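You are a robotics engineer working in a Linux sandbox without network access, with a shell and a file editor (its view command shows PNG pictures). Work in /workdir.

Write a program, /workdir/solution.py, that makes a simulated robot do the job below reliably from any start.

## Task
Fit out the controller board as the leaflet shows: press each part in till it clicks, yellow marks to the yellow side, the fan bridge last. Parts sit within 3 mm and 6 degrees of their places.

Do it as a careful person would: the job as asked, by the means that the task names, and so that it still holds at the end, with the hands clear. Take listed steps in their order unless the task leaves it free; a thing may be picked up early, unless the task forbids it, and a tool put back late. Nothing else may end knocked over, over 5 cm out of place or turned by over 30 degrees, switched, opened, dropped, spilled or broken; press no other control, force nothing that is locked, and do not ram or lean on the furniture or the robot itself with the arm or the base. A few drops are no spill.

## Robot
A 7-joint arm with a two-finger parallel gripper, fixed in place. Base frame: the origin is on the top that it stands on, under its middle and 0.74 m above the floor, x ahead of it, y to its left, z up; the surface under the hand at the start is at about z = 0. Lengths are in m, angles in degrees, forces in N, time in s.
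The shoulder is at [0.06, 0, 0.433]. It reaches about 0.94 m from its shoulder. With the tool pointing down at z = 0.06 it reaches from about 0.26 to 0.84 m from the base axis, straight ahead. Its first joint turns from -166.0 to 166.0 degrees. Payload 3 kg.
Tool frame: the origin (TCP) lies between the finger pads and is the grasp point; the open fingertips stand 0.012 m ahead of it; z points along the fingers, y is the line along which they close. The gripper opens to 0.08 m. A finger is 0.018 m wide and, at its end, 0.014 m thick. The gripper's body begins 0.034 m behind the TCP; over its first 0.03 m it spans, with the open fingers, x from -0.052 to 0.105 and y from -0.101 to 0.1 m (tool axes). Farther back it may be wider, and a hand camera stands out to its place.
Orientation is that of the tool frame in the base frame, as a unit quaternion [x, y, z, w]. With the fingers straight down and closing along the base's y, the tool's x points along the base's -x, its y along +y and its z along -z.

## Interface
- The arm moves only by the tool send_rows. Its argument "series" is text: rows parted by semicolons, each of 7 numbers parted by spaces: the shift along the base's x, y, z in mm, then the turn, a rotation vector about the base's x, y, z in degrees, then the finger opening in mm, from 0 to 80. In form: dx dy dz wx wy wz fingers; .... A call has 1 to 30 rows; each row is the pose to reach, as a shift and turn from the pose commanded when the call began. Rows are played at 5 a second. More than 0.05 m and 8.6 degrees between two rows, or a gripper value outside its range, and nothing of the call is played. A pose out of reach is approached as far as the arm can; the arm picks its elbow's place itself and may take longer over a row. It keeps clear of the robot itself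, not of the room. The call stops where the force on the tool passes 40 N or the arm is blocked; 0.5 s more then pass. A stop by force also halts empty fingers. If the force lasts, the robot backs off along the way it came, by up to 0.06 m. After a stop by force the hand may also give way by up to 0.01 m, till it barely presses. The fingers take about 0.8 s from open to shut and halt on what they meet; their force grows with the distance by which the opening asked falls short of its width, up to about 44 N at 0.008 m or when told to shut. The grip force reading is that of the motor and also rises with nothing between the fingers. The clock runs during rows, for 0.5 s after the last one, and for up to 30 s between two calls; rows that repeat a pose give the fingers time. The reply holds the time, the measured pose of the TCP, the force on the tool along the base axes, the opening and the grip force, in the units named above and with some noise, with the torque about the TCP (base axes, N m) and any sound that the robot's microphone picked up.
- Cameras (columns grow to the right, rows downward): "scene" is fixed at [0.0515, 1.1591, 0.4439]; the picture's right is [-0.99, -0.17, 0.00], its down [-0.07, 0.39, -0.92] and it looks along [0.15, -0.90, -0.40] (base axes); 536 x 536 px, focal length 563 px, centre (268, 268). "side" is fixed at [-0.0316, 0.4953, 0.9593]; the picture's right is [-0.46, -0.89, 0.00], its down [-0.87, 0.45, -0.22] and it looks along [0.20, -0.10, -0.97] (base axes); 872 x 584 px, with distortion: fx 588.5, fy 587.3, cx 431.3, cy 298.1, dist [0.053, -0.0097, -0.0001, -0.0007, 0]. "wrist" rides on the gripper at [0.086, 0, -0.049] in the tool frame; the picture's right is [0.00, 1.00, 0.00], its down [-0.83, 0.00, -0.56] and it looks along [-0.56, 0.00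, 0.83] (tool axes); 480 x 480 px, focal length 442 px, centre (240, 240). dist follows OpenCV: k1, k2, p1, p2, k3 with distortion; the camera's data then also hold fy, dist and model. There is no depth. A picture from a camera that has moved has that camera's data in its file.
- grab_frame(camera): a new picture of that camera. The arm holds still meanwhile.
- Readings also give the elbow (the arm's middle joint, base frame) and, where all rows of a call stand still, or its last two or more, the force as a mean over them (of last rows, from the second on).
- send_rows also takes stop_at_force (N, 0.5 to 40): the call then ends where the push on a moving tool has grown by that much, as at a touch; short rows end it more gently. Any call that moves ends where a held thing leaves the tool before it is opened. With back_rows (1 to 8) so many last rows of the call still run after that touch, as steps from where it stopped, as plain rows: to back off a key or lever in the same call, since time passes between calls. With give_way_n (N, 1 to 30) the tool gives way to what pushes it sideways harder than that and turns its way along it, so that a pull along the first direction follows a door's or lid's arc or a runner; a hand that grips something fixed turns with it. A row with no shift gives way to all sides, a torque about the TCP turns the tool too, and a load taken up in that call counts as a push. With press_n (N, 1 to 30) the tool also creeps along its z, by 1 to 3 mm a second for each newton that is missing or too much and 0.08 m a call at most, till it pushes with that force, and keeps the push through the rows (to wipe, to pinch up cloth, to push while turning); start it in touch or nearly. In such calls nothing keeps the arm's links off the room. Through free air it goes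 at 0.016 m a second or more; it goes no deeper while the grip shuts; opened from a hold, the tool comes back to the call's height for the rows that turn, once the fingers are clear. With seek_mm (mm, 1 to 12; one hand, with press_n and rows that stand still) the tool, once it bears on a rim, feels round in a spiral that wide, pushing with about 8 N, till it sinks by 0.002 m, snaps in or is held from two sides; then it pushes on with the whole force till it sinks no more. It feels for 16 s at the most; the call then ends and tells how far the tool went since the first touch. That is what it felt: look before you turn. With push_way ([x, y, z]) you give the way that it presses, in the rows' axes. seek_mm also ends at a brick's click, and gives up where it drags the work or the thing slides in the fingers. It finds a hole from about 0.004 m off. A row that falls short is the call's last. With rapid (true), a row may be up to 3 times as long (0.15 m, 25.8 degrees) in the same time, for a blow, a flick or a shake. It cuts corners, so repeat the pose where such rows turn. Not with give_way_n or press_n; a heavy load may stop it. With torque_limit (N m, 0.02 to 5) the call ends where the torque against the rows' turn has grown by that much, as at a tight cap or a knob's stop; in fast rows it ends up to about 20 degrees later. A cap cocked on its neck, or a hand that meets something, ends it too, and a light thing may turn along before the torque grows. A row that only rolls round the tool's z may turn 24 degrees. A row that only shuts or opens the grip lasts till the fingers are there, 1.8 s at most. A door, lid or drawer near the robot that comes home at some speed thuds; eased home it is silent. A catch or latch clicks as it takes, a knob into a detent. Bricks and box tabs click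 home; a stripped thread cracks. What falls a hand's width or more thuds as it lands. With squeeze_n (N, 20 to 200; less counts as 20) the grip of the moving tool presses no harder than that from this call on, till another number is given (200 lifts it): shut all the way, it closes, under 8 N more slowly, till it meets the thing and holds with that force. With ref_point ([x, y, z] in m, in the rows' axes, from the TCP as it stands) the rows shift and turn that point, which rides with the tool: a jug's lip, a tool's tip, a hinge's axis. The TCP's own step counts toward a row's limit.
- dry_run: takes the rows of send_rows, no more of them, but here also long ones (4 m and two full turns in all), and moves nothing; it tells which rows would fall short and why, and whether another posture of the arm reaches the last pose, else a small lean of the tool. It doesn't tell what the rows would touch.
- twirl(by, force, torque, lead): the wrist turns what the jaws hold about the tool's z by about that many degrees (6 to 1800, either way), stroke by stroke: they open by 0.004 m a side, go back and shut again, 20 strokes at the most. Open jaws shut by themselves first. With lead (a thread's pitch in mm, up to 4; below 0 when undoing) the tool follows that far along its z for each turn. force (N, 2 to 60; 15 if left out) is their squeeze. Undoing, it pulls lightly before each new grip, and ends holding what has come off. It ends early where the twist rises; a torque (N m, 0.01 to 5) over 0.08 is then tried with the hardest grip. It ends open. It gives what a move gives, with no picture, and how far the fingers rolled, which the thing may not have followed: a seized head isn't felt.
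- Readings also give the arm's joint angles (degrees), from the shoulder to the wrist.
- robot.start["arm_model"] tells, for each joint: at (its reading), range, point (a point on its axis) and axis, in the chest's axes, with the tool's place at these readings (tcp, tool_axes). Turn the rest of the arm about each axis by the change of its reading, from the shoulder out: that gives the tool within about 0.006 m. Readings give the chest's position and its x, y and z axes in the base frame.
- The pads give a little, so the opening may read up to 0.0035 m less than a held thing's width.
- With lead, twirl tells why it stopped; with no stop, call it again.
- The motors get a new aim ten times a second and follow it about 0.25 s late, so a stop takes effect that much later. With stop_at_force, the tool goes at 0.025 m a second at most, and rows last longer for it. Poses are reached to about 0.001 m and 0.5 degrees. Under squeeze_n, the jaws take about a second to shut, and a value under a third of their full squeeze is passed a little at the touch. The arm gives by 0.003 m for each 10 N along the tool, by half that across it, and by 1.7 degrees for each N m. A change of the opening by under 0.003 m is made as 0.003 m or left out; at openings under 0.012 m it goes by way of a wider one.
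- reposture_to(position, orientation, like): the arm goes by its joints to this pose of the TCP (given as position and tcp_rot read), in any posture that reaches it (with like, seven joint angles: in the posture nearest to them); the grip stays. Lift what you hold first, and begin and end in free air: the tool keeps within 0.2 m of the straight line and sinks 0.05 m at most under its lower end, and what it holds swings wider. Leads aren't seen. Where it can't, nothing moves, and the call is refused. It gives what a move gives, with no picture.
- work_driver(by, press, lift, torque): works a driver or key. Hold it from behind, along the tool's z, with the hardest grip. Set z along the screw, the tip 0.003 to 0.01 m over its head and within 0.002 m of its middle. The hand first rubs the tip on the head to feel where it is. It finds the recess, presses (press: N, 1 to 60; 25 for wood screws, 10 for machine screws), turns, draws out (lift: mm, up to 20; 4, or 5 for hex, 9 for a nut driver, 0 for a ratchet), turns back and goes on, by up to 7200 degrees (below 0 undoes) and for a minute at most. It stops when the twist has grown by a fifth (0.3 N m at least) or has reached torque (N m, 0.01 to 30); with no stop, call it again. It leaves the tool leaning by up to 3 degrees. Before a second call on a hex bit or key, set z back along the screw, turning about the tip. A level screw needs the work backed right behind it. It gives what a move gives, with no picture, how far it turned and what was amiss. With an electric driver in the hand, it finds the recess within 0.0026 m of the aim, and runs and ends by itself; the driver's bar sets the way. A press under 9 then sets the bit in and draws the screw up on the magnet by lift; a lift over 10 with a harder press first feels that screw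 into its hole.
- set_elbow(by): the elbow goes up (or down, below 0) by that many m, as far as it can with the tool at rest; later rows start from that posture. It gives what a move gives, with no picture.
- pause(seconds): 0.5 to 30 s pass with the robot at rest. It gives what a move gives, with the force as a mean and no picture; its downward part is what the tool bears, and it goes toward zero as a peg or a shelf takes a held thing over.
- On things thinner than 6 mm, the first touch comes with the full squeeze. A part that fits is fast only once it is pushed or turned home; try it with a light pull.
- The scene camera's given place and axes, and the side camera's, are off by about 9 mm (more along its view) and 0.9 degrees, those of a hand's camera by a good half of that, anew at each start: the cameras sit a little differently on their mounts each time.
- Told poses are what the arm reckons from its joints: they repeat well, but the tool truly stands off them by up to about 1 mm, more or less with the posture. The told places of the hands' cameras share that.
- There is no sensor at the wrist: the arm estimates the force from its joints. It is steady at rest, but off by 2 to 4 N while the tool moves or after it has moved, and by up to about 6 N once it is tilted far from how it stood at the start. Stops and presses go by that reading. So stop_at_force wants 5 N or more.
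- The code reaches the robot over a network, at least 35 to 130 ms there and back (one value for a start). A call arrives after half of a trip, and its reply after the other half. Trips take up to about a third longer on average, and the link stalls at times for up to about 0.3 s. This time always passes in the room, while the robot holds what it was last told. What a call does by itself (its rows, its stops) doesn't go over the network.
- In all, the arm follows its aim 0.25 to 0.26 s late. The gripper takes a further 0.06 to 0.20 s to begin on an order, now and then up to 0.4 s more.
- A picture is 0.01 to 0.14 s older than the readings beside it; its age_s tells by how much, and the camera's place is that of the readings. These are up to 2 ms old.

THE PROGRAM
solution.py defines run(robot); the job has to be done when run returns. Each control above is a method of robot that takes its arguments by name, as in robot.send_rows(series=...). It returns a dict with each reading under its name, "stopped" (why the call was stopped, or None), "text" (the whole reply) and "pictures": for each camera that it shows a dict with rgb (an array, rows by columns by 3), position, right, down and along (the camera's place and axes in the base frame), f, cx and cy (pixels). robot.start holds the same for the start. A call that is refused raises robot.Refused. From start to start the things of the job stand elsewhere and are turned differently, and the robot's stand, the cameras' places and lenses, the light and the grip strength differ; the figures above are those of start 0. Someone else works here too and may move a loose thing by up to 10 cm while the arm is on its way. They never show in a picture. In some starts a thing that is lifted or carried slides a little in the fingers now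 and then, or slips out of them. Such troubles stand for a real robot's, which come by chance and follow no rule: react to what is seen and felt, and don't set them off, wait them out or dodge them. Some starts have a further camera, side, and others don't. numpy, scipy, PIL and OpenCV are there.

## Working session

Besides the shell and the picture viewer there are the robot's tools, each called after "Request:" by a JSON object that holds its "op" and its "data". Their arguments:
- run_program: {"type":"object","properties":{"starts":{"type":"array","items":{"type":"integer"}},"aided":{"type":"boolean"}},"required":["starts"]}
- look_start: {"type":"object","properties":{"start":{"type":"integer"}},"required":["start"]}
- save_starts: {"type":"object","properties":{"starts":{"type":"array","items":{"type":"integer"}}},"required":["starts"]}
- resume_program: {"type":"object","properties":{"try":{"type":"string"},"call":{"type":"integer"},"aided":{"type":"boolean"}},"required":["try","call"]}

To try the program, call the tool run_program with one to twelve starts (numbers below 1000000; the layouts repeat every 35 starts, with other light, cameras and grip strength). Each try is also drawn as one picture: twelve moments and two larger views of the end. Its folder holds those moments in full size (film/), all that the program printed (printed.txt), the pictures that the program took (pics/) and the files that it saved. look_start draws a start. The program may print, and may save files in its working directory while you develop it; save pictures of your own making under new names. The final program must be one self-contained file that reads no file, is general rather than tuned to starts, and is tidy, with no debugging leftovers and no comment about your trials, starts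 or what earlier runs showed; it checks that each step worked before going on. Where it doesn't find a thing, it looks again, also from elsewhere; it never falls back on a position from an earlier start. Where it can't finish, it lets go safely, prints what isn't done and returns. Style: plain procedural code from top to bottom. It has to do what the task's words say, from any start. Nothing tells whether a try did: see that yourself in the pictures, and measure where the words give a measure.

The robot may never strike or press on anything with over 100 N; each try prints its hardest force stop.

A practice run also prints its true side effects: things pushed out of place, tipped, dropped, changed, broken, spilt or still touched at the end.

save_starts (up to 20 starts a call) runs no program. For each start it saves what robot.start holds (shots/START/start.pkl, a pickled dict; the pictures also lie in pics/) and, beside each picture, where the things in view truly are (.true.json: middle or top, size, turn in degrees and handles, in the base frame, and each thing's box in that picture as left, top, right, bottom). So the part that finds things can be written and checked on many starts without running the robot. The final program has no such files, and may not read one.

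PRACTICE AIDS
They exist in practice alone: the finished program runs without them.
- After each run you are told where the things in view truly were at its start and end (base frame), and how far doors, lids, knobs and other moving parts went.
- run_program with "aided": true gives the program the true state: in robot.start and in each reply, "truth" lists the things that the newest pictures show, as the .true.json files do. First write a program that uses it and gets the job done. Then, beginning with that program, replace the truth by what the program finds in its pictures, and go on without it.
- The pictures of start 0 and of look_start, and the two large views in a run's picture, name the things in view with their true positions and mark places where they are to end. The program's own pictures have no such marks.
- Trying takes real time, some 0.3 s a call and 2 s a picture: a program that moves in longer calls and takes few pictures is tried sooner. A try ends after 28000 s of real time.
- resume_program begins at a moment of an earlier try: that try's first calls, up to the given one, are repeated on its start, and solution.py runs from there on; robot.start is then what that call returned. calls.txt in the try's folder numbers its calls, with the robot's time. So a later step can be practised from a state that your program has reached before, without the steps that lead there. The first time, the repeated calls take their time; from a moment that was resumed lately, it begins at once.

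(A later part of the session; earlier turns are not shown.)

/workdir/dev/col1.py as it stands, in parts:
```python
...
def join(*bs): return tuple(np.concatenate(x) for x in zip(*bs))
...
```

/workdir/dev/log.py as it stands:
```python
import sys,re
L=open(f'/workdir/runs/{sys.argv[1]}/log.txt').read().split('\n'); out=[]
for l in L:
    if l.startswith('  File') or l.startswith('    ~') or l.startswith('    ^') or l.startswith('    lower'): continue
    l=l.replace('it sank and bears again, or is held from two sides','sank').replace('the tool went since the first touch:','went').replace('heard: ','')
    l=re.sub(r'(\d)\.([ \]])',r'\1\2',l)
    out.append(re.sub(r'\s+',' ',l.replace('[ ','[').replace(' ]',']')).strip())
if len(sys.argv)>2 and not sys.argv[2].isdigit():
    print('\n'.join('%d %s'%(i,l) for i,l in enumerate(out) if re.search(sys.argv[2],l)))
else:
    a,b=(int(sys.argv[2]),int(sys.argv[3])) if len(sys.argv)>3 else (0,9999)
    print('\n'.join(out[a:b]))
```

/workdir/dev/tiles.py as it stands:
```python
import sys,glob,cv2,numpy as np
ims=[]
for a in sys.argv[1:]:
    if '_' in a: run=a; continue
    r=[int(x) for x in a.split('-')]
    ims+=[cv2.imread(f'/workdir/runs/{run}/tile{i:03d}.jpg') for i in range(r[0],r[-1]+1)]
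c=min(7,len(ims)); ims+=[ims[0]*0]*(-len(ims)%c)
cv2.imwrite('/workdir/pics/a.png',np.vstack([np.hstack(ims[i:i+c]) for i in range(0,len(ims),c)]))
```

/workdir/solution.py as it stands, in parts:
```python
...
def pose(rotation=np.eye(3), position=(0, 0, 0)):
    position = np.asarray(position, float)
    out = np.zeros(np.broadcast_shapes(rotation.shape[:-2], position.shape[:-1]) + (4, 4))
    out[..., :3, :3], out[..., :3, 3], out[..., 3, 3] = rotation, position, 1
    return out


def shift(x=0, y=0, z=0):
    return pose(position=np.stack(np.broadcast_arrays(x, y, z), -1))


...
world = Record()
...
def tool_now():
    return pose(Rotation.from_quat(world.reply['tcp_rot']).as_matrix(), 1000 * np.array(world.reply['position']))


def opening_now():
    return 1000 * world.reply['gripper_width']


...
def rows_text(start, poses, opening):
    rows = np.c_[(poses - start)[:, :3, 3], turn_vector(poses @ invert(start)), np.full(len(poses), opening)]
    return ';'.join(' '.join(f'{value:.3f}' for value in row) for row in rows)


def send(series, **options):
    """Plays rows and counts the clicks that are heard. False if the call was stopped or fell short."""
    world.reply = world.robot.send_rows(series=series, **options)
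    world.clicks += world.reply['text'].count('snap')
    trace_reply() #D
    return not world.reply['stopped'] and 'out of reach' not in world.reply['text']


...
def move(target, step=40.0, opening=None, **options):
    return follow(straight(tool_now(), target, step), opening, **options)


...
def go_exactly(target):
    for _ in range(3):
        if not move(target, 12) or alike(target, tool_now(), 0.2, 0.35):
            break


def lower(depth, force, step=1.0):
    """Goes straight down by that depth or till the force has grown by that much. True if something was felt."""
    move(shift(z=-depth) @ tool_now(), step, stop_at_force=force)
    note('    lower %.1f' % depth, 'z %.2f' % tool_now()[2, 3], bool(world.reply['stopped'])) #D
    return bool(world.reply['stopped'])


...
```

Request:
{"op": "run_program", "data": {"starts": [1,3,4,5,6,7,9,11,16,26,29,32], "aided": true}}

```text
start 1: the program ran to its end; ended at 3357 s after 2321 calls; force stops 0; side effects: none; picture: runs/027_start1/film.png
truly, at the start (base frame, m): blue stepper driver middle [0.603, 0.523, 0.019], turned 56.0 degrees; blue stepper driver middle [0.568, 0.422, 0.019], turned 168.0 degrees; blue stepper driver middle [0.384, 0.323, 0.019], turned 28.0 degrees; red stepper driver middle [0.42, 0.361, 0.019], turned -63.0 degrees; red blade fuse middle [0.735, 0.326, 0.003], turned -114.0 degrees; blue blade fuse middle [0.597, 0.198, 0.003], turned -63.0 degrees; grey relay middle [0.408, 0.065, 0.02], turned 12.0 degrees; silver radio module middle [0.375, 0.107, 0.02], turned -109.0 degrees; green terminal plug middle [0.337, 0.077, 0.019], turned 177.0 degrees; green terminal plug middle [0.284, 0.042, 0.019], turned -3.0 degrees; purple memory stick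 middle [0.264, 0.101, 0.031], turned -135.0 degrees; orange fan bridge middle [0.664, 0.333, 0.03], turned -135.0 degrees; controller board middle [0.467, 0.269, 0.029], turned -135.0 degrees; controller kit board middle [0.474, 0.262, 0.011], turned -135.0 degrees
truly, at the end (base frame, m): blue stepper driver middle [0.504, 0.26, 0.04], turned -135.0 degrees; blue stepper driver middle [0.476, 0.231, 0.04], turned -135.0 degrees; blue stepper driver middle [0.533, 0.288, 0.04], turned -135.0 degrees; red stepper driver middle [0.447, 0.203, 0.04], turned -135.0 degrees; red blade fuse middle [0.498, 0.336, 0.029], turned -137.0 degrees; blue blade fuse middle [0.471, 0.305, 0.029], turned 45.0 degrees; grey relay middle [0.448, 0.263, 0.043], turned 44.0 degrees; silver radio module middle [0.412, 0.227, 0.037], turned -135.0 degrees; green terminal plug middle [0.452, 0.318, 0.039], turned -135.0 degrees; green terminal plug middle [0.483, 0.349, 0.039], turned -135.0 degrees; purple memory stick middle [0.397, 0.265, 0.044], turned -135.0 degrees; orange fan bridge middle [0.49, 0.246, 0.054], turned -135.0 degrees; controller board middle [0.467, 0.268, 0.029], turned -135.0 degrees; controller kit board middle [0.474, 0.262, 0.011], turned -135.0 degrees; leaflet middle [0.698, 0.075, 0.133], turned -130.0 degrees
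FAILED red fuse
FAILED blue fuse
All parts are fitted.

start 3: the program ran to its end; ended at 2827 s after 1811 calls; force stops 0; side effects: none; picture: runs/027_start3/film.png
truly, at the start (base frame, m): blue stepper driver middle [0.559, 0.371, 0.014], turned 21.0 degrees; blue stepper driver middle [0.532, 0.362, 0.01], turned -164.0 degrees; blue stepper driver middle [0.716, 0.388, 0.014], turned -135.0 degrees; red stepper driver middle [0.431, 0.257, 0.01], turned -162.0 degrees; red blade fuse middle [0.608, 0.243, 0.015], turned -57.0 degrees; blue blade fuse middle [0.644, 0.262, 0.015], turned -97.0 degrees; grey relay middle [0.382, 0.025, 0.03], turned 36.0 degrees; silver radio module middle [0.319, -0.057, 0.02], turned -73.0 degrees; green terminal plug middle [0.403, -0.001, 0.019], turned 77.0 degrees; green terminal plug middle [0.315, 0.053, 0.026], turned -135.0 degrees; purple memory stick middle [0.299, -0.005, 0.031], turned -135.0 degrees; orange fan bridge middle [0.699, 0.227, 0.03], turned -135.0 degrees; controller board middle [0.502, 0.163, 0.029], turned -135.0 degrees; controller kit board middle [0.509, 0.155, 0.011], turned -135.0 degrees; leaflet middle [0.735, -0.027, 0.133], turned -128.0 degrees
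truly, at the end (base frame, m): blue stepper driver middle [0.568, 0.182, 0.04], turned -135.0 degrees; blue stepper driver middle [0.54, 0.154, 0.04], turned -135.0 degrees; blue stepper driver middle [0.511, 0.126, 0.04], turned -135.0 degrees; red stepper driver middle [0.483, 0.098, 0.04], turned -135.0 degrees; red blade fuse middle [0.413, -0.046, 0.015], turned -165.0 degrees; blue blade fuse middle [0.511, 0.211, 0.029], turned 42.0 degrees; grey relay middle [0.483, 0.157, 0.043], turned -135.0 degrees; silver radio module middle [0.448, 0.122, 0.037], turned -135.0 degrees; green terminal plug middle [0.519, 0.243, 0.039], turned -135.0 degrees; green terminal plug middle [0.487, 0.212, 0.039], turned -135.0 degrees; purple memory stick middle [0.432, 0.16, 0.044], turned -134.0 degrees; orange fan bridge middle [0.525, 0.14, 0.054], turned 45.0 degrees; controller board middle [0.503, 0.163, 0.029], turned -135.0 degrees; controller kit board middle [0.509, 0.155, 0.011], turned -135.0 degrees; leaflet middle [0.735, -0.027, 0.133], turned -128.0 degrees
FAILED red fuse
FAILED blue fuse
All parts are fitted.

start 4: the program ran to its end; ended at 2623 s after 1643 calls; force stops 1, the hardest at 54 N; side effects: none; picture: runs/027_start4/film.png
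truly, at the start (base frame, m): blue stepper driver middle [0.102, 0.766, 0.019], turned 116.0 degrees; blue stepper driver middle [0.096, 0.626, 0.019], turned 30.0 degrees; blue stepper driver middle [0.073, 0.713, 0.011], turned -87.0 degrees; red stepper driver middle [0.17, 0.672, 0.019], turned -60.0 degrees; red blade fuse middle [0.208, 0.747, 0.015], turned -42.0 degrees; blue blade fuse middle [0.297, 0.566, 0.015], turned -105.0 degrees; grey relay middle [0.255, 0.246, 0.02], turned 152.0 degrees; silver radio module middle [0.258, 0.34, 0.02], turned -173.0 degrees; green terminal plug middle [0.202, 0.264, 0.019], turned -55.0 degrees; green terminal plug middle [0.245, 0.288, 0.019], turned -80.0 degrees; purple memory stick middle [0.165, 0.258, 0.031], turned -90.0 degrees; orange fan bridge middle [0.272, 0.744, 0.022], turned 98.0 degrees
truly, at the end (base frame, m): blue stepper driver middle [0.222, 0.58, 0.04], turned -90.0 degrees; blue stepper driver middle [0.222, 0.54, 0.04], turned -89.0 degrees; blue stepper driver middle [0.223, 0.5, 0.041], turned -90.0 degrees; red stepper driver middle [0.222, 0.46, 0.04], turned -90.0 degrees; red blade fuse middle [0.168, 0.592, 0.029], turned -91.0 degrees; blue blade fuse middle [0.197, 0.481, 0.029], turned -91.0 degrees; grey relay middle [0.18, 0.502, 0.043], turned 90.0 degrees; silver radio module middle [0.18, 0.452, 0.037], turned -90.0 degrees; green terminal plug middle [0.144, 0.544, 0.039], turned -90.0 degrees; green terminal plug middle [0.144, 0.588, 0.039], turned -90.0 degrees; purple memory stick middle [0.142, 0.468, 0.044], turned -90.0 degrees; orange fan bridge middle [0.222, 0.52, 0.054], turned 90.0 degrees; controller board middle [0.19, 0.52, 0.029], turned -90.0 degrees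; controller kit board middle [0.2, 0.52, 0.011], turned -90.0 degrees; leaflet middle [0.452, 0.642, 0.133], turned -81.0 degrees
FAILED red fuse
FAILED blue fuse
All parts are fitted.

start 5: the program ran to its end; ended at 2781 s after 1752 calls; force stops 0; side effects: none; picture: runs/027_start5/film.png
truly, at the start (base frame, m): blue stepper driver middle [0.615, 0.54, 0.019], turned -31.0 degrees; blue stepper driver middle [0.612, 0.452, 0.019], turned 105.0 degrees; blue stepper driver middle [0.667, 0.51, 0.007], turned -45.0 degrees; red stepper driver middle [0.44, 0.393, 0.011], turned 132.0 degrees; red blade fuse middle [0.611, 0.357, 0.015], turned 61.0 degrees; blue blade fuse middle [0.583, 0.336, 0.015], turned 143.0 degrees; grey relay middle [0.393, 0.115, 0.02], turned -17.0 degrees; silver radio module middle [0.375, 0.045, 0.02], turned 51.0 degrees; green terminal plug middle [0.276, 0.004, 0.007], turned -93.0 degrees; green terminal plug middle [0.339, 0.083, 0.019], turned -59.0 degrees; purple memory stick middle [0.264, 0.101, 0.031], turned -135.0 degrees; orange fan bridge middle [0.664, 0.333, 0.03], turned -135.0 degrees; controller board middle [0.467, 0.269, 0.029], turned -135.0 degrees; controller kit board middle [0.474, 0.262, 0.011], turned -135.0 degrees
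truly, at the end (base frame, m): blue stepper driver middle [0.475, 0.232, 0.04], turned -135.0 degrees; blue stepper driver middle [0.503, 0.26, 0.04], turned -135.0 degrees; blue stepper driver middle [0.531, 0.288, 0.04], turned -135.0 degrees; red stepper driver middle [0.446, 0.203, 0.04], turned -135.0 degrees; red blade fuse middle [0.527, 0.312, 0.029], turned 44.0 degrees; blue blade fuse middle [0.341, 0.01, 0.015], turned 166.0 degrees; grey relay middle [0.447, 0.263, 0.043], turned 45.0 degrees; silver radio module middle [0.411, 0.228, 0.037], turned -135.0 degrees; green terminal plug middle [0.451, 0.318, 0.039], turned -136.0 degrees; green terminal plug middle [0.482, 0.349, 0.039], turned -135.0 degrees; purple memory stick middle [0.396, 0.266, 0.044], turned -135.0 degrees; orange fan bridge middle [0.489, 0.246, 0.054], turned 45.0 degrees; controller board middle [0.466, 0.268, 0.029], turned -135.0 degrees; controller kit board middle [0.474, 0.262, 0.011], turned -135.0 degrees; leaflet middle [0.658, 0.046, 0.133], turned -129.0 degrees
FAILED red fuse
FAILED blue fuse
All parts are fitted.

start 6: the program ran to its end; ended at 1895 s after 1149 calls; force stops 0; side effects: none; picture: runs/027_start6/film.png
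truly, at the start (base frame, m): blue stepper driver middle [0.72, 0.009, 0.019], turned -62.0 degrees; blue stepper driver middle [0.476, 0.031, 0.008], turned 167.0 degrees; blue stepper driver middle [0.702, -0.058, 0.019], turned 169.0 degrees; red stepper driver middle [0.858, -0.003, 0.008], turned 148.0 degrees; red blade fuse middle [0.725, -0.095, 0.025], turned -180.0 degrees; blue blade fuse middle [0.699, -0.117, 0.015], turned 179.0 degrees; grey relay middle [0.365, -0.095, 0.03], turned -180.0 degrees; silver radio module middle [0.32, -0.147, 0.02], turned -125.0 degrees; green terminal plug middle [0.255, -0.127, 0.019], turned 114.0 degrees; green terminal plug middle [0.272, -0.038, 0.019], turned 146.0 degrees; purple memory stick middle [0.258, -0.065, 0.031], turned -180.0 degrees; orange fan bridge middle [0.705, -0.184, 0.03], turned 180.0 degrees; controller board middle [0.52, -0.09, 0.029], turned -180.0 degrees
truly, at the end (base frame, m): blue stepper driver middle [0.5, -0.122, 0.04], turned 180.0 degrees; blue stepper driver middle [0.58, -0.122, 0.04], turned -180.0 degrees; blue stepper driver middle [0.54, -0.122, 0.04], turned 180.0 degrees; red stepper driver middle [0.46, -0.122, 0.04], turned 180.0 degrees; red blade fuse middle [0.59, -0.082, 0.038], turned 180.0 degrees; blue blade fuse middle [0.669, -0.002, 0.015], turned 0.0 degrees; grey relay middle [0.503, -0.08, 0.043], turned -180.0 degrees; silver radio module middle [0.452, -0.08, 0.037], turned 180.0 degrees; green terminal plug middle [0.544, -0.044, 0.039], turned 180.0 degrees; green terminal plug middle [0.589, -0.044, 0.039], turned -180.0 degrees; purple memory stick middle [0.468, -0.042, 0.044], turned -180.0 degrees; orange fan bridge middle [0.52, -0.122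, 0.054], turned 0.0 degrees; controller board middle [0.52, -0.09, 0.029], turned 180.0 degrees; controller kit board middle [0.52, -0.1, 0.011], turned 180.0 degrees; leaflet middle [0.464, -0.372, 0.133], turned 169.0 degrees
FAILED blue fuse
All parts are fitted.

start 7: the program ran to its end; ended at 2078 s after 1221 calls; force stops 1, the hardest at 40 N; side effects: none; picture: runs/027_start7/film.png
truly, at the start (base frame, m): blue stepper driver middle [0.405, -0.463, 0.019], turned -139.0 degrees; blue stepper driver middle [0.359, -0.433, 0.019], turned -96.0 degrees; blue stepper driver middle [0.286, -0.286, 0.008], turned 120.0 degrees; red stepper driver middle [0.399, -0.562, 0.019], turned -107.0 degrees; red blade fuse middle [0.34, -0.544, 0.025], turned 135.0 degrees; blue blade fuse middle [0.171, -0.504, 0.015], turned 138.0 degrees; grey relay middle [0.085, -0.29, 0.03], turned 135.0 degrees; silver radio module middle [-0.027, -0.284, 0.02], turned -26.0 degrees; green terminal plug middle [-0.031, -0.222, 0.019], turned 158.0 degrees; green terminal plug middle [0.044, -0.325, 0.019], turned -94.0 degrees; purple memory stick middle [0.03, -0.193, 0.031], turned 135.0 degrees; orange fan bridge middle [0.263, -0.593, 0.03], turned 135.0 degrees; leaflet middle [0.001, -0.589, 0.133], turned 146.0 degrees; controller board middle [0.198, -0.396, 0.029], turned 135.0 degrees; controller kit board middle [0.191, -0.403, 0.011], turned 135.0 degrees
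truly, at the end (base frame, m): blue stepper driver middle [0.162, -0.405, 0.04], turned 136.0 degrees; blue stepper driver middle [0.19, -0.433, 0.04], turned 135.0 degrees; blue stepper driver middle [0.218, -0.461, 0.04], turned 135.0 degrees; red stepper driver middle [0.133, -0.376, 0.04], turned 135.0 degrees; red blade fuse middle [0.254, -0.44, 0.038], turned 135.0 degrees; blue blade fuse middle [0.365, -0.441, 0.015], turned 135.0 degrees; grey relay middle [0.193, -0.376, 0.043], turned -45.0 degrees; silver radio module middle [0.157, -0.341, 0.037], turned 135.0 degrees; green terminal plug middle [0.248, -0.38, 0.039], turned 135.0 degrees; green terminal plug middle [0.279, -0.411, 0.039], turned 136.0 degrees; purple memory stick middle [0.196, -0.326, 0.045], turned 135.0 degrees; orange fan bridge middle [0.176, -0.419, 0.054], turned 135.0 degrees; controller board middle [0.198, -0.396, 0.029], turned 135.0 degrees; controller kit board middle [0.191, -0.403, 0.011], turned 135.0 degrees; leaflet middle [0.001, -0.589, 0.133], turned 146.0 degrees
FAILED blue fuse
All parts are fitted.

start 9: the program ran to its end; ended at 2699 s after 1730 calls; force stops 0; side effects: none; picture: runs/027_start9/film.png
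truly, at the start (base frame, m): blue stepper driver middle [0.652, 0.315, 0.019], turned 134.0 degrees; blue stepper driver middle [0.503, 0.361, 0.019], turned 142.0 degrees; blue stepper driver middle [0.682, 0.394, 0.008], turned -31.0 degrees; red stepper driver middle [0.468, 0.337, 0.019], turned 128.0 degrees; red blade fuse middle [0.588, 0.285, 0.015], turned 106.0 degrees; blue blade fuse middle [0.615, 0.272, 0.015], turned -118.0 degrees; grey relay middle [0.259, -0.023, 0.02], turned 141.0 degrees; silver radio module middle [0.351, -0.053, 0.02], turned 132.0 degrees; green terminal plug middle [0.321, -0.029, 0.019], turned -151.0 degrees; green terminal plug middle [0.417, -0.036, 0.011], turned 55.0 degrees; purple memory stick middle [0.228, -0.005, 0.031], turned -135.0 degrees; orange fan bridge middle [0.629, 0.227, 0.03], turned -135.0 degrees; leaflet middle [0.548, -0.108, 0.133], turned -128.0 degrees; controller board middle [0.431, 0.163, 0.029], turned -135.0 degrees; controller kit board middle [0.438, 0.155, 0.011], turned -135.0 degrees
truly, at the end (base frame, m): blue stepper driver middle [0.441, 0.126, 0.04], turned -135.0 degrees; blue stepper driver middle [0.469, 0.154, 0.04], turned -135.0 degrees; blue stepper driver middle [0.497, 0.182, 0.04], turned -135.0 degrees; red stepper driver middle [0.412, 0.097, 0.04], turned -134.0 degrees; red blade fuse middle [0.463, 0.231, 0.029], turned -132.0 degrees; blue blade fuse middle [0.456, 0.178, 0.029], turned -135.0 degrees; grey relay middle [0.412, 0.157, 0.043], turned -135.0 degrees; silver radio module middle [0.377, 0.121, 0.037], turned -135.0 degrees; green terminal plug middle [0.447, 0.243, 0.039], turned -135.0 degrees; green terminal plug middle [0.416, 0.212,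 0.039], turned -134.0 degrees; purple memory stick middle [0.361, 0.16, 0.044], turned -135.0 degrees; orange fan bridge middle [0.455, 0.14, 0.054], turned 45.0 degrees; controller board middle [0.432, 0.163, 0.029], turned -135.0 degrees; controller kit board middle [0.439, 0.155, 0.011], turned -135.0 degrees; leaflet middle [0.548, -0.108, 0.133], turned -128.0 degrees
FAILED red fuse
FAILED blue fuse
All parts are fitted.

start 11: the program ran to its end; ended at 2876 s after 1820 calls; force stops 0; side effects: none; picture: runs/027_start11/film.png
truly, at the start (base frame, m): blue stepper driver middle [0.436, -0.623, 0.019], turned -16.0 degrees; blue stepper driver middle [0.464, -0.469, 0.019], turned 178.0 degrees; blue stepper driver middle [0.498, -0.411, 0.008], turned 130.0 degrees; red stepper driver middle [0.499, -0.608, 0.011], turned 7.0 degrees; red blade fuse middle [0.255, -0.585, 0.003], turned -179.0 degrees; blue blade fuse middle [0.143, -0.328, 0.015], turned -141.0 degrees; grey relay middle [0.097, -0.315, 0.02], turned -138.0 degrees; silver radio module middle [0.051, -0.209, 0.02], turned -130.0 degrees; green terminal plug middle [0.048, -0.281, 0.019], turned 37.0 degrees; green terminal plug middle [0.159, -0.209, 0.026], turned 135.0 degrees; purple memory stick middle [0.101, -0.193, 0.031], turned 135.0 degrees; orange fan bridge middle [0.333, -0.593, 0.03], turned 135.0 degrees
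truly, at the end (base frame, m): blue stepper driver middle [0.261, -0.433, 0.04], turned 135.0 degrees; blue stepper driver middle [0.233, -0.404, 0.04], turned 135.0 degrees; blue stepper driver middle [0.29, -0.461, 0.04], turned 135.0 degrees; red stepper driver middle [0.204, -0.376, 0.04], turned 136.0 degrees; red blade fuse middle [0.333, -0.436, 0.033], turned 135.0 degrees; blue blade fuse middle [0.284, -0.419, 0.029], turned 135.0 degrees; grey relay middle [0.264, -0.376, 0.043], turned 135.0 degrees; silver radio module middle [0.228, -0.341, 0.037], turned 135.0 degrees; green terminal plug middle [0.35, -0.411, 0.039], turned 135.0 degrees; green terminal plug middle [0.319, -0.38, 0.039], turned 135.0 degrees; purple memory stick middle [0.267, -0.325, 0.044], turned 135.0 degrees; orange fan bridge middle [0.247, -0.419, 0.054], turned 135.0 degrees; controller board middle [0.27, -0.396, 0.029], turned 135.0 degrees; controller kit board middle [0.262, -0.403, 0.011], turned 135.0 degrees; leaflet middle [0.067, -0.591, 0.133], turned 135.0 degrees
FAILED red fuse
FAILED blue fuse
All parts are fitted.

start 16: the program ran to its end; ended at 3228 s after 2139 calls; force stops 1, the hardest at 40 N; side effects: none; picture: runs/027_start16/film.png
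truly, at the start (base frame, m): blue stepper driver middle [0.601, 0.551, 0.019], turned 132.0 degrees; blue stepper driver middle [0.424, 0.488, 0.008], turned -133.0 degrees; blue stepper driver middle [0.501, 0.506, 0.019], turned 178.0 degrees; red stepper driver middle [0.351, 0.427, 0.008], turned 136.0 degrees; red blade fuse middle [0.51, 0.245, 0.015], turned -176.0 degrees; blue blade fuse middle [0.628, 0.301, 0.003], turned -50.0 degrees; grey relay middle [0.318, 0.143, 0.02], turned 148.0 degrees; silver radio module middle [0.243, 0.042, 0.008], turned -167.0 degrees; green terminal plug middle [0.21, 0.162, 0.019], turned -136.0 degrees; green terminal plug middle [0.385, 0.11, 0.019], turned 65.0 degrees; purple memory stick middle [0.228, 0.136, 0.031], turned -135.0 degrees; orange fan bridge middle [0.629, 0.368, 0.03], turned -135.0 degrees
truly, at the end (base frame, m): blue stepper driver middle [0.44, 0.268, 0.04], turned -134.0 degrees; blue stepper driver middle [0.497, 0.324, 0.04], turned -135.0 degrees; blue stepper driver middle [0.469, 0.296, 0.04], turned -135.0 degrees; red stepper driver middle [0.412, 0.239, 0.04], turned -134.0 degrees; red blade fuse middle [0.477, 0.471, 0.015], turned 45.0 degrees; blue blade fuse middle [0.307, 0.063, 0.022], turned 94.0 degrees; grey relay middle [0.412, 0.299, 0.043], turned 45.0 degrees; silver radio module middle [0.379, 0.266, 0.043], turned -135.0 degrees; green terminal plug middle [0.447, 0.385, 0.039], turned -135.0 degrees; green terminal plug middle [0.416, 0.354, 0.039], turned -135.0 degrees; purple memory stick middle [0.361, 0.302, 0.044], turned -135.0 degrees; orange fan bridge middle [0.454, 0.282, 0.054], turned -135.0 degrees; controller board middle [0.432, 0.305, 0.029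], turned -135.0 degrees; controller kit board middle [0.439, 0.297, 0.011], turned -135.0 degrees; leaflet middle [0.653, 0.086, 0.133], turned -140.0 degrees
FAILED red fuse
FAILED blue fuse
All parts are fitted.

start 26: the program ran to its end; ended at 3072 s after 1869 calls; force stops 0; side effects: none; picture: runs/027_start26/film.png
truly, at the start (base frame, m): blue stepper driver middle [0.712, 0.347, 0.019], turned -48.0 degrees; blue stepper driver middle [0.706, 0.442, 0.008], turned 85.0 degrees; blue stepper driver middle [0.577, 0.332, 0.019], turned 85.0 degrees; red stepper driver middle [0.595, 0.454, 0.019], turned -69.0 degrees; red blade fuse middle [0.57, 0.28, 0.015], turned 57.0 degrees; blue blade fuse middle [0.615, 0.295, 0.015], turned -140.0 degrees; grey relay middle [0.367, 0.002, 0.02], turned -156.0 degrees; silver radio module middle [0.311, 0.091, 0.02], turned -78.0 degrees; green terminal plug middle [0.303, -0.012, 0.019], turned -172.0 degrees; green terminal plug middle [0.25, 0.057, 0.019], turned -66.0 degrees; purple memory stick middle [0.264, 0.03, 0.031], turned -135.0 degrees; orange fan bridge middle [0.683, 0.229, 0.016], turned -136.0 degrees
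truly, at the end (base frame, m): blue stepper driver middle [0.504, 0.19, 0.04], turned -135.0 degrees; blue stepper driver middle [0.532, 0.218, 0.04], turned -135.0 degrees; blue stepper driver middle [0.475, 0.162, 0.04], turned -135.0 degrees; red stepper driver middle [0.447, 0.133, 0.04], turned -135.0 degrees; red blade fuse middle [0.526, 0.257, 0.033], turned -111.0 degrees; blue blade fuse middle [0.469, 0.235, 0.029], turned 55.0 degrees; grey relay middle [0.447, 0.193, 0.043], turned -135.0 degrees; silver radio module middle [0.412, 0.158, 0.037], turned -135.0 degrees; green terminal plug middle [0.451, 0.248, 0.039], turned -135.0 degrees; green terminal plug middle [0.483, 0.279, 0.039], turned -135.0 degrees; purple memory stick middle [0.396, 0.196, 0.044], turned -135.0 degrees; orange fan bridge middle [0.489, 0.176, 0.054], turned 45.0 degrees; controller board middle [0.467, 0.198, 0.029], turned -135.0 degrees; controller kit board middle [0.474, 0.191, 0.011], turned -135.0 degrees; leaflet middle [0.623, -0.058, 0.133], turned -137.0 degrees
FAILED red fuse
FAILED blue fuse
All parts are fitted.

start 29: the program ran to its end; ended at 2681 s after 1565 calls; force stops 0; side effects: none; picture: runs/027_start29/film.png
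truly, at the start (base frame, m): blue stepper driver middle [0.408, -0.516, 0.019], turned 172.0 degrees; blue stepper driver middle [0.46, -0.643, 0.019], turned 16.0 degrees; blue stepper driver middle [0.262, -0.285, 0.019], turned -130.0 degrees; red stepper driver middle [0.407, -0.362, 0.011], turned -46.0 degrees; red blade fuse middle [0.394, -0.589, 0.015], turned 64.0 degrees; blue blade fuse middle [0.249, -0.534, 0.015], turned -69.0 degrees; grey relay middle [0.094, -0.292, 0.02], turned 115.0 degrees; silver radio module middle [0.037, -0.229, 0.008], turned -89.0 degrees; green terminal plug middle [0.103, -0.353, 0.019], turned 78.0 degrees; green terminal plug middle [0.211, -0.311, 0.019], turned -158.0 degrees; purple memory stick middle [0.136, -0.228, 0.031], turned 135.0 degrees; orange fan bridge middle [0.318, -0.68, 0.016], turned 138.0 degrees; controller board middle [0.304, -0.431, 0.029], turned 135.0 degrees; controller kit board middle [0.297, -0.438, 0.011], turned 135.0 degrees
truly, at the end (base frame, m): blue stepper driver middle [0.324, -0.497, 0.04], turned 135.0 degrees; blue stepper driver middle [0.267, -0.44, 0.04], turned 136.0 degrees; blue stepper driver middle [0.296, -0.468, 0.04], turned 135.0 degrees; red stepper driver middle [0.239, -0.412, 0.04], turned 135.0 degrees; red blade fuse middle [0.343, -0.484, 0.029], turned 157.0 degrees; blue blade fuse middle [0.059, -0.292, 0.015], turned 139.0 degrees; grey relay middle [0.299, -0.412, 0.043], turned -45.0 degrees; silver radio module middle [0.263, -0.376, 0.039], turned 135.0 degrees; green terminal plug middle [0.385, -0.447, 0.039], turned 135.0 degrees; green terminal plug middle [0.354, -0.416, 0.039], turned 135.0 degrees; purple memory stick middle [0.301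, -0.361, 0.044], turned 135.0 degrees; orange fan bridge middle [0.282, -0.454, 0.054], turned 135.0 degrees; controller board middle [0.304, -0.431, 0.029], turned 135.0 degrees; controller kit board middle [0.297, -0.439, 0.011], turned 135.0 degrees; leaflet middle [0.131, -0.684, 0.133], turned 132.0 degrees
FAILED red fuse
FAILED blue fuse
All parts are fitted.

start 32: the program ran to its end; ended at 2672 s after 1754 calls; force stops 0; side effects: none; picture: runs/027_start32/film.png
truly, at the start (base frame, m): blue stepper driver middle [0.091, 0.558, 0.019], turned -7.0 degrees; blue stepper driver middle [0.237, 0.799, 0.019], turned 113.0 degrees; blue stepper driver middle [0.096, 0.747, 0.019], turned 52.0 degrees; red stepper driver middle [0.099, 0.67, 0.019], turned 65.0 degrees; red blade fuse middle [0.331, 0.593, 0.003], turned -178.0 degrees; blue blade fuse middle [0.208, 0.699, 0.015], turned -55.0 degrees; grey relay middle [0.315, 0.369, 0.018], turned 119.0 degrees; silver radio module middle [0.271, 0.265, 0.02], turned -80.0 degrees; green terminal plug middle [0.231, 0.267, 0.019], turned 132.0 degrees; green terminal plug middle [0.23, 0.332, 0.019], turned -61.0 degrees; purple memory stick middle [0.165, 0.258, 0.031], turned -90.0 degrees; orange fan bridge middle [0.284, 0.705, 0.03], turned -90.0 degrees
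truly, at the end (base frame, m): blue stepper driver middle [0.221, 0.5, 0.04], turned -90.0 degrees; blue stepper driver middle [0.221, 0.54, 0.04], turned -90.0 degrees; blue stepper driver middle [0.221, 0.58, 0.04], turned -90.0 degrees; red stepper driver middle [0.221, 0.46, 0.04], turned -90.0 degrees; red blade fuse middle [0.101, 0.67, 0.015], turned -90.0 degrees; blue blade fuse middle [0.196, 0.547, 0.029], turned 98.0 degrees; grey relay middle [0.179, 0.502, 0.043], turned 90.0 degrees; silver radio module middle [0.179, 0.452, 0.037], turned -90.0 degrees; green terminal plug middle [0.143, 0.588, 0.039], turned -90.0 degrees; green terminal plug middle [0.143, 0.544, 0.039], turned -89.0 degrees; purple memory stick middle [0.141, 0.468, 0.044], turned -90.0 degrees; orange fan bridge middle [0.221, 0.52, 0.054], turned 90.0 degrees; controller board middle [0.189, 0.52, 0.029], turned -90.0 degrees; controller kit board middle [0.199, 0.52, 0.011], turned -90.0 degrees; leaflet middle [0.494, 0.547, 0.133], turned -95.0 degrees
FAILED red fuse
FAILED blue fuse
All parts are fitted.
```

```bash
cd /workdir; python dev/log.py 027_start1 | grep -A32 -m1 "fuse seat" | cut -c1-120; grep -h "dipped" runs/027*/log.txt | awk '{print $2, $4}' | sort -n | awk '{a[$1]=a[$1]" "$2} END{for(k in a) print k":"substr(a[k],1,260)}'; grep -h cpu runs/027*/log.txt | tr '\n' ' '
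```

```text
plan red fuse seat w19 o29 c17.6 pick +57 place -33 at (-70.0 -8.0 34.6) tilt 0 t=548 [p56 t51]
check moved [0.2 0.1 0] 0.0 [547 547 352 539 318] [0.44 0.44 0.22 0.44 0.25] [p57 t51]
grip 18.0 of 19.0 room 1.1 off [0.2 0.2 0.1]
in hand [0 -0.1 0] [0 0.1 0] q 0.29 [p58 t52]
board [0 -0.6 0.2] [-0 0 0.2] q 0.31
> in row 10: the force on the tool changed by as much as was asked [-1 2 2]
dipped 0.0 to 5.7
> in row 7: the force on the tool changed by as much as was asked [1 1 2]
dipped 1.5 to 6.6
> in row 8: the force on the tool changed by as much as was asked [-1 2 -0]
dipped -1.5 to 5.6
> in row 9: the force on the tool changed by as much as was asked [-1 2 -0]
dipped 3.0 to 6.6
> in row 7: the force on the tool changed by as much as was asked [-1 0 2]
dipped -3.0 to 6.4
sought to [0.1 -2.9 9.5] of 6.6 clicks 0 width 18.0
in hand [0.1 0 0] [-0.1 0.3 0] q 0.27 [p59 t54]
board [0 -0.4 0.3] [0 0 0.2] q 0.34
> in row 10: the force on the tool changed by as much as was asked [-1 3 3]
dipped 0.0 to 5.6
> in row 8: the force on the tool changed by as much as was asked [0 1 2]
dipped 1.5 to 6.1
> in row 9: the force on the tool changed by as much as was asked [1 1 2]
dipped -1.5 to 5.5
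> in row 8: the force on the tool changed by as much as was asked [-0 4 2]
dipped 3.0 to 6.2
> in row 8: the force on the tool changed by as much as was asked [2 2 -0]
dipped -3.0 to 6.2
sought to [1.1 -3.5 9.1] of 6.6 clicks 0 width 18.0
in hand [-0.1 0.1 -0.2] [-0 -0.5 0] q 0.28 [p60 t56]
board [0.1 -0.4 0.3] [0 0 0.2] q 0.30
> in row 10: the force on the tool changed by as much as was asked [-2 2 2]
dipped 0.0 to 5.9
-3.0: 1.1 1.2 1.3 1.5 1.5 1.6 1.6 1.6 1.7 1.8 1.8 1.8 1.9 1.9 2.0 2.0 2.0 2.0 2.0 2.0 2.0 2.0 2.0 2.1 2.1 2.1 2.1 2.1 2.1 2.2 2.2 2.2 2.2 2.2 2.2 2.2 2.2 2.3 2.3 2.3 2.4 2.4 2.4 2.4 2.4 2.4 2.4 2.4 2.5 2.5 2.5 2.5 2.5 2.5 2.5 2.6 2.6 2.6 2.7 2.7 2.7 2.8 2.8 2.8 2.8
1.5: 2.2 2.8 4.9 4.9 5.0 5.0 5.1 5.1 5.1 5.2 5.2 5.2 5.2 5.2 5.2 5.2 5.2 5.2 5.2 5.2 5.3 5.3 5.3 5.3 5.3 5.3 5.3 5.3 5.3 5.3 5.3 5.3 5.3 5.3 5.3 5.4 5.4 5.4 5.4 5.4 5.4 5.4 5.4 5.4 5.4 5.4 5.4 5.4 5.4 5.4 5.5 5.5 5.5 5.5 5.5 5.5 5.5 5.5 5.5 5.5 5.5 5.5 5.5 5.5 5.5
0.0: 1.6 1.8 1.9 2.0 2.5 3.7 4.3 4.5 4.6 4.7 4.8 4.9 5.1 5.1 5.2 5.2 5.2 5.2 5.2 5.2 5.2 5.2 5.2 5.2 5.2 5.2 5.2 5.2 5.3 5.3 5.3 5.3 5.3 5.3 5.3 5.3 5.3 5.3 5.3 5.3 5.3 5.4 5.4 5.4 5.4 5.4 5.4 5.4 5.4 5.4 5.4 5.4 5.4 5.4 5.4 5.4 5.4 5.4 5.4 5.4 5.4 5.4 5.5 5.5 5.5
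3.0: 1.4 1.5 1.9 1.9 2.0 2.2 2.3 2.5 2.5 2.6 2.6 2.8 2.8 2.8 3.2 3.3 4.7 4.7 4.9 4.9 4.9 4.9 5.0 5.0 5.0 5.0 5.0 5.0 5.0 5.1 5.2 5.2 5.2 5.2 5.2 5.2 5.2 5.2 5.3 5.3 5.3 5.3 5.3 5.4 5.4 5.4 5.4 5.5 5.5 5.5 5.5 5.5 5.5 5.5 5.5 5.6 5.6 5.6 5.6 5.6 5.6 5.6 5.6 5.6 5.6
-1.5: 4.9 4.9 5.1 5.2 5.2 5.2 5.2 5.2 5.3 5.3 5.3 5.3 5.3 5.3 5.3 5.4 5.4 5.4 5.4 5.4 5.4 5.4 5.4 5.5 5.5 5.5 5.5 5.5 5.5 5.5 5.5 5.5 5.5 5.5 5.5 5.5 5.5 5.6 5.6 5.6 5.6 5.6 5.6 5.6 5.6 5.6 5.6 5.6 5.7 5.7 5.7 5.7 5.7 5.7 5.7 5.7 5.7 5.7 5.7 5.7 5.7 5.8 5.8 5.8 5.8
cpu 350  cpu 368  cpu 363  cpu 348  cpu 426  cpu 427  cpu 377  cpu 393  cpu 355  cpu 298  cpu 395  cpu 324  Exception ignored on flushing sys.stdout:
BrokenPipeError: [Errno 32] Broken pipe
```

```bash
cd /workdir; python - <<'E'
import glob,re
for f in sorted(glob.glob('runs/027*/log.txt')):
    out=[];n=0;cur=None
    for l in open(f):
        if l.startswith('plan'): cur=[] if 'fuse seat' in l else None; w=re.findall(r' w(\d+)',l)[0]; pl=re.findall(r'place (\S+)',l)[0]
        if cur is not None and 'dipped' in l: cur.append(l.split()[-1])
        if cur is not None and 'sought' in l: out.append('w%s%s:'%(w,pl)+' '.join(cur)); cur=None
        if out and ('touch at' in l or 'pressed to' in l) and len(out)<5: out[-1]+=' '+l.split()[0][0]+l.split()[2]
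    print(f[14:16],' | '.join(out[:4]))
E
python dev/tiles.py 027_start1 52-57
```

```text
1/ w19-33:5.7 6.6 5.6 6.6 6.4 | w19-33:5.6 6.6 6.4 6.4 6.5 t-3.5 p-3.5 | w19+60:6.7 6.3 7.4 7.1 7.5 | w19-33:6.6 6.8 5.6 6.6 6.7
11 w19-33:5.5 5.4 6.5 6.9 3.0 t-3.9 p-3.9 | w19-33:5.9 5.6 6.6 5.2 2.9 t-3.6 p-3.6 | w19-39:5.7 5.7 6.4 6.8 2.5 t-4.3 p-4.3 | w19-33:5.2 4.9 t-4.0 p-4.0
16 w19-33:5.8 6.9 5.9 6.6 7.1 t-3.6 p-3.6 | w19-36:5.9 5.6 6.6 5.9 3.0 t-3.4 p-3.4 | w19-33:5.7 5.9 5.6 6.3 6.3 | w19-33:5.7 5.5 6.6 6.6 6.5
26 w19-33:5.8 5.4 6.2 6.2 6.2 t-4.7 p-4.7 | w19+57:2.5 t-4.1 p-4.1 | w19+57:6.3 5.3 6.2 6.5 2.4 t-3.5 p-3.5 | w19+45:6.2 5.7 7.0 5.5 3.8 t-3.5 p-3.5
29 w19+60:5.3 5.7 5.9 5.8 3.0 t-3.8 p-3.8 | w19+51:4.5 t-4.9 p-4.9 | w19+51:5.1 t-4.6 p-4.6 | w19-42:6.9 7.1 7.1 6.9 2.0 t-3.6 p-3.6
3/ w19-33:5.8 5.7 6.5 6.5 6.4 t-4.1 p-4.1 | w19-30:5.7 5.5 6.6 5.6 1.7 t-4.0 p-4.0 | w19-36:5.3 5.5 6.4 6.5 6.6 | w19-33:5.5 5.5 6.2 6.2 6.3 t-3.6 p-3.6
32 w19-36:6.4 6.5 6.6 6.7 2.6 t-3.7 p-3.7 | w19-33:7.0 7.4 7.9 7.2 2.2 t-2.9 p-2.9 | w19-33:5.9 6.7 6.9 6.9 6.9 | w19-33:5.6 5.7 6.9 6.9 1.8 t-3.0 p-3.0
4/ w19-36:5.7 5.6 6.6 5.8 2.3 t-4.0 p-4.0 | w19-36:6.6 5.9 6.6 5.5 2.0 t-4.3 p-4.3 | w19-36:6.0 5.8 6.6 6.4 6.4 t-4.2 p-4.2 | w19-39:6.6 6.6 5.5 2.2 t-4.0 p-4.0
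5/ w19+60:6.1 6.0 5.4 6.7 6.5 | w19+60:6.0 6.0 7.1 6.3 1.2 t-4.7 p-4.7 | w19-42:5.8 5.8 6.8 5.6 1.9 t-4.0 p-4.0 | w19-33:6.4 6.5 5.5 2.0 t-3.8 p-3.8
6/ w5+0: | w19-33:6.2 6.4 6.1 2.6 t-4.5 p-4.5 | w19-39:5.2 5.0 t-3.4 p-3.4 | w19-33:5.5 5.5 6.6 5.5 2.4 t-4.4 p-4.4
7/ w5+0: | w19-33:5.5 5.3 6.1 5.2 2.8 t-3.6 p-3.6 | w19-33:5.9 5.8 6.5 6.4 6.8 t-3.1 p-3.1 | w19-33:5.3 6.0 6.4 6.3 6.4
9/ w19-36:6.2 6.1 6.6 5.6 2.2 t-3.9 p-3.9 | w19-33:6.1 6.1 5.1 6.0 5.2 t-4.3 p-4.3 | w19-33:5.6 5.8 6.4 6.6 6.4 | w19-33:6.1 5.6 6.1 6.5 6.5
```

View /workdir/pics/a.png

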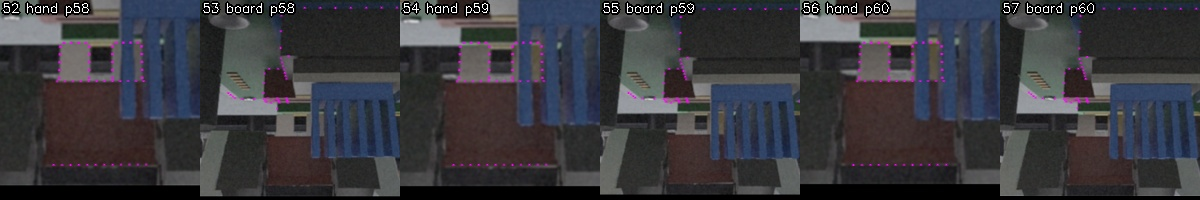

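```bash
cd /workdir; grep -n "stop_at_force.: 6\|stop_at_force=6" runs/027_start1/calls.txt | head -3 | cut -c1-200; awk '$0 ~ /5[5-8][0-9]\.[0-9]/' runs/027_start1/calls.txt | cut -c1-150 | sed -n 1,30p
```

```text
261 554.1 s send_rows
262 554.1 s grab_frame
263 556.6 s send_rows
264 557.4 s send_rows
265 558.1 s send_rows
266 558.9 s send_rows
267 560.3 s send_rows
268 561.4 s send_rows
269 567.3 s send_rows
270 568.1 s send_rows
271 568.9 s send_rows
272 569.7 s send_rows
273 569.7 s grab_frame
274 570.9 s send_rows
275 571.7 s send_rows
276 572.5 s send_rows
277 575.2 s send_rows
278 575.9 s send_rows
279 576.7 s send_rows
280 577.5 s send_rows
281 578.3 s send_rows
282 580.2 s send_rows
283 580.9 s send_rows
284 581.7 s send_rows
285 582.5 s send_rows
286 583.3 s send_rows
287 585.4 s send_rows
288 586.2 s send_rows
289 587.0 s send_rows
290 589.5 s send_rows
```

```bash
cd /workdir; cat src/s*.py | grep -v '#D$' > solution.py; cat >> solution.py <<'E'

def run(robot):
    s = robot.start
    world.robot, world.reply, world.opening, world.clicks = robot, s, 0, 0
    home = tool_now(); Y = np.array([0.707, -0.707, 0]); X = np.array([-0.707, -0.707, 0])
    for x, y, f in [(0,1.3,10),(0,0,8),(0,0,10),(0,-1.3,10),(0,-2.2,10),(0,0.6,10),(0,-0.7,10),(0.8,-0.7,10),(-0.8,-0.7,10),(1.6,-0.7,10),(-1.6,-0.7,10),(0,1.3,14),(0,-0.7,14)]:
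        go_exactly(pose(position=x*X+y*Y) @ home)
        lower(7, f, 0.6); d = (tool_now()-home)[:3,3]
        print(x, y, f, 'h %.1f x %.1f y %.1f' % (8.1+d[2], d@X, d@Y), np.round(world.reply['ft_force']), world.clicks)
        move(shift(z=-d[2]) @ tool_now())
E
```

```text
(no output)
```

Request:
{"op": "resume_program", "data": {"try": "027_start1", "call": 276, "aided": true}}

```text
start 1: the program ran to its end; ended at 648 s after 64 calls; force stops 0; side effects: fuse red is still touched; picture: runs/028_start1/film.png
truly, at the start (base frame, m): blue stepper driver middle [0.603, 0.523, 0.019], turned 56.0 degrees; blue stepper driver middle [0.568, 0.422, 0.019], turned 168.0 degrees; blue stepper driver middle [0.384, 0.323, 0.019], turned 28.0 degrees; red stepper driver middle [0.42, 0.361, 0.019], turned -63.0 degrees; red blade fuse middle [0.735, 0.326, 0.003], turned -114.0 degrees; blue blade fuse middle [0.597, 0.198, 0.003], turned -63.0 degrees; grey relay middle [0.408, 0.065, 0.02], turned 12.0 degrees; silver radio module middle [0.375, 0.107, 0.02], turned -109.0 degrees; green terminal plug middle [0.337, 0.077, 0.019], turned 177.0 degrees; green terminal plug middle [0.284, 0.042, 0.019], turned -3.0 degrees; purple memory stick middle [0.264, 0.101, 0.031], turned -135.0 degrees; orange fan bridge middle [0.664, 0.333, 0.03], turned -135.0 degrees; controller board middle [0.467, 0.269, 0.029], turned -135.0 degrees; controller kit board middle [0.474, 0.262, 0.011], turned -135.0 degrees
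truly, at the end (base frame, m): blue stepper driver middle [0.504, 0.26, 0.04], turned -135.0 degrees; blue stepper driver middle [0.476, 0.232, 0.04], turned -135.0 degrees; blue stepper driver middle [0.532, 0.288, 0.04], turned -135.0 degrees; red stepper driver middle [0.447, 0.203, 0.04], turned -135.0 degrees; red blade fuse middle [0.511, 0.324, 0.046], turned -135.0 degrees; blue blade fuse middle [0.597, 0.198, 0.003], turned -63.0 degrees; grey relay middle [0.409, 0.065, 0.02], turned 12.0 degrees; silver radio module middle [0.376, 0.107, 0.02], turned -109.0 degrees; green terminal plug middle [0.337, 0.077, 0.019], turned 177.0 degrees; green terminal plug middle [0.284, 0.042, 0.019], turned -3.0 degrees; purple memory stick middle [0.264, 0.101, 0.031], turned -135.0 degrees; orange fan bridge middle [0.664, 0.333, 0.03], turned -135.0 degrees; controller board middle [0.467, 0.268, 0.029], turned -135.0 degrees; controller kit board middle [0.474, 0.262, 0.011], turned -135.0 degrees; leaflet middle [0.698, 0.075, 0.133], turned -130.0 degrees; blue cloth middle [0.798, 0.566, 0.023], its own corners [[0.761, 0.637, 0.001], [0.686, 0.552, 0.007], [0.877, 0.536, 0.001], [0.831, 0.621, 0.018]], 21% lying open
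0 1.3 10 h 6.4 x -1.1 y 1.3 [-1.  1.  2.] 0
0 0 8 h 5.5 x -0.4 y -0.8 [-0. -1.  2.] 0
0 0 10 h 6.0 x -0.7 y -0.4 [-2.  1.  1.] 0
0 -1.3 10 h 5.7 x -0.6 y -0.4 [-1.  0.  2.] 0
0 -2.2 10 h 6.2 x -0.6 y -1.4 [-1.  1.  2.] 0
0 0.6 10 h 6.8 x 0.1 y 0.7 [-1.  1.  0.] 0
0 -0.7 10 h 5.8 x -0.8 y -1.1 [-3.  1. 10.] 0
0.8 -0.7 10 h 5.6 x -0.1 y -1.2 [-2.  2.  2.] 0
-0.8 -0.7 10 h 6.6 x -1.3 y -0.9 [-0.  0.  1.] 0
1.6 -0.7 10 h 5.6 x 0.4 y -0.7 [-0.  2.  2.] 0
-1.6 -0.7 10 h 6.4 x -1.5 y -0.9 [0. 3. 2.] 0
0 1.3 14 h 6.6 x -0.4 y 2.0 [-2.  2.  1.] 0
0 -0.7 14 h 5.5 x -0.7 y -0.6 [-2.  1.  3.] 0
```

```bash
cd /workdir; cat src/s*.py | grep -v '#D$' > solution.py; cat >> solution.py <<'E'

def run(robot):
    s = robot.start
    world.robot, world.reply, world.opening, world.clicks = robot, s, 0, 0
    home = tool_now(); Y = np.array([0.707, -0.707, 0]); X = np.array([-0.707, -0.707, 0])
    def show(tag):
        d = (tool_now()-home)[:3,3]
        print(tag, 'h %.1f x %.1f y %.1f' % (8.1+d[2], d@X, d@Y), np.round(world.reply['ft_force']), world.clicks, '%.1f' % opening_now(), end=' | ')
    for x, y, f in [(0,1.5,10),(0,0,10),(0,-0.7,10),(0,-1.6,10),(0,-2.6,10),(0,0.6,10),(-1,-0.7,10),(1,-0.7,10),(0,0,14),(0,-0.7,20),(0,-0.7,30)]:
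        go_exactly(pose(position=x*X+y*Y) @ home)
        send(rows_text(tool_now(), np.array([tool_now()] * 10), 0), press_n=f, push_way=[0, 0, -1]); show('%s %s %s' % (x, y, f))
        lower(3, 5, 0.5); show('then'); print()
        if world.clicks: break
        move(shift(z=(home-tool_now())[2,3]) @ tool_now())
E
```

```text
(no output)
```

Request:
{"op": "resume_program", "data": {"try": "027_start1", "call": 276, "aided": true}}

```text
start 1: the program ran to its end; ended at 644 s after 59 calls; force stops 0; side effects: fuse red is still touched; picture: runs/029_start1/film.png
truly, at the start (base frame, m): blue stepper driver middle [0.603, 0.523, 0.019], turned 56.0 degrees; blue stepper driver middle [0.568, 0.422, 0.019], turned 168.0 degrees; blue stepper driver middle [0.384, 0.323, 0.019], turned 28.0 degrees; red stepper driver middle [0.42, 0.361, 0.019], turned -63.0 degrees; red blade fuse middle [0.735, 0.326, 0.003], turned -114.0 degrees; blue blade fuse middle [0.597, 0.198, 0.003], turned -63.0 degrees; grey relay middle [0.408, 0.065, 0.02], turned 12.0 degrees; silver radio module middle [0.375, 0.107, 0.02], turned -109.0 degrees; green terminal plug middle [0.337, 0.077, 0.019], turned 177.0 degrees; green terminal plug middle [0.284, 0.042, 0.019], turned -3.0 degrees; purple memory stick middle [0.264, 0.101, 0.031], turned -135.0 degrees; orange fan bridge middle [0.664, 0.333, 0.03], turned -135.0 degrees; controller board middle [0.467, 0.269, 0.029], turned -135.0 degrees; controller kit board middle [0.474, 0.262, 0.011], turned -135.0 degrees
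truly, at the end (base frame, m): blue stepper driver middle [0.504, 0.26, 0.04], turned -135.0 degrees; blue stepper driver middle [0.476, 0.232, 0.04], turned -135.0 degrees; blue stepper driver middle [0.533, 0.289, 0.04], turned -135.0 degrees; red stepper driver middle [0.448, 0.203, 0.04], turned -135.0 degrees; red blade fuse middle [0.511, 0.324, 0.038], turned -135.0 degrees; blue blade fuse middle [0.597, 0.198, 0.003], turned -63.0 degrees; grey relay middle [0.409, 0.065, 0.02], turned 12.0 degrees; silver radio module middle [0.376, 0.107, 0.02], turned -109.0 degrees; green terminal plug middle [0.337, 0.077, 0.019], turned 177.0 degrees; green terminal plug middle [0.284, 0.042, 0.019], turned -3.0 degrees; purple memory stick middle [0.264, 0.101, 0.031], turned -135.0 degrees; orange fan bridge middle [0.664, 0.333, 0.03], turned -135.0 degrees; controller board middle [0.467, 0.269, 0.029], turned -135.0 degrees; controller kit board middle [0.474, 0.262, 0.011], turned -135.0 degrees; leaflet middle [0.698, 0.075, 0.133], turned -130.0 degrees; blue cloth middle [0.798, 0.566, 0.023], its own corners [[0.761, 0.637, 0.001], [0.686, 0.552, 0.007], [0.877, 0.536, 0.001], [0.831, 0.621, 0.018]], 21% lying open
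0 1.5 10 h 6.0 x -1.0 y 0.8 [-2.  1.  9.] 0 18.0 | then h 6.5 x -1.1 y 0.9 [-2.  2.  3.] 0 18.0 | 
0 0 10 h 5.6 x -0.6 y 0.3 [-2. -3.  9.] 0 18.0 | then h 6.3 x -0.6 y 0.2 [-2. -0.  3.] 0 18.0 | 
0 -0.7 10 h 5.5 x -0.8 y 0.1 [-3. -2. 11.] 0 18.0 | then h 6.2 x -1.0 y -0.1 [-2.  1.  1.] 0 18.0 | 
0 -1.6 10 h 5.6 x -0.8 y -0.4 [-3. -0.  8.] 0 18.0 | then h 6.1 x -0.8 y -0.1 [-0.  1.  1.] 0 18.0 | 
0 -2.6 10 h 6.7 x -1.1 y -2.3 [-3.  1. 10.] 0 18.0 | then h 7.0 x -1.2 y -1.3 [ 1. -1.  2.] 0 18.0 | 
0 0.6 10 h 6.6 x -0.5 y 0.5 [-5. -2. 11.] 0 18.0 | then h 6.6 x -0.8 y 0.5 [-2.  2.  0.] 0 18.0 | 
-1 -0.7 10 h 6.1 x -1.4 y -0.3 [-4. -1. 10.] 0 18.0 | then h 6.4 x -1.6 y -0.3 [-0.  2.  0.] 0 18.0 | 
1 -0.7 10 h 4.3 x -0.2 y -0.4 [-4.  3. 10.] 0 18.0 | then h 3.3 x -0.6 y -0.2 [-5.  3. 14.] 0 18.0 | 
0 0 14 h 5.0 x -0.6 y -0.0 [-5.  1. 14.] 0 18.0 | then h 5.7 x -0.8 y 0.2 [-2.  2.  2.] 0 18.0 | 
0 -0.7 20 h 2.8 x -0.7 y -0.6 [-6. -3. 20.] 0 18.0 | then h 0.3 x -0.6 y -0.4 [ 1.  1. -2.] 1 18.0 |
```

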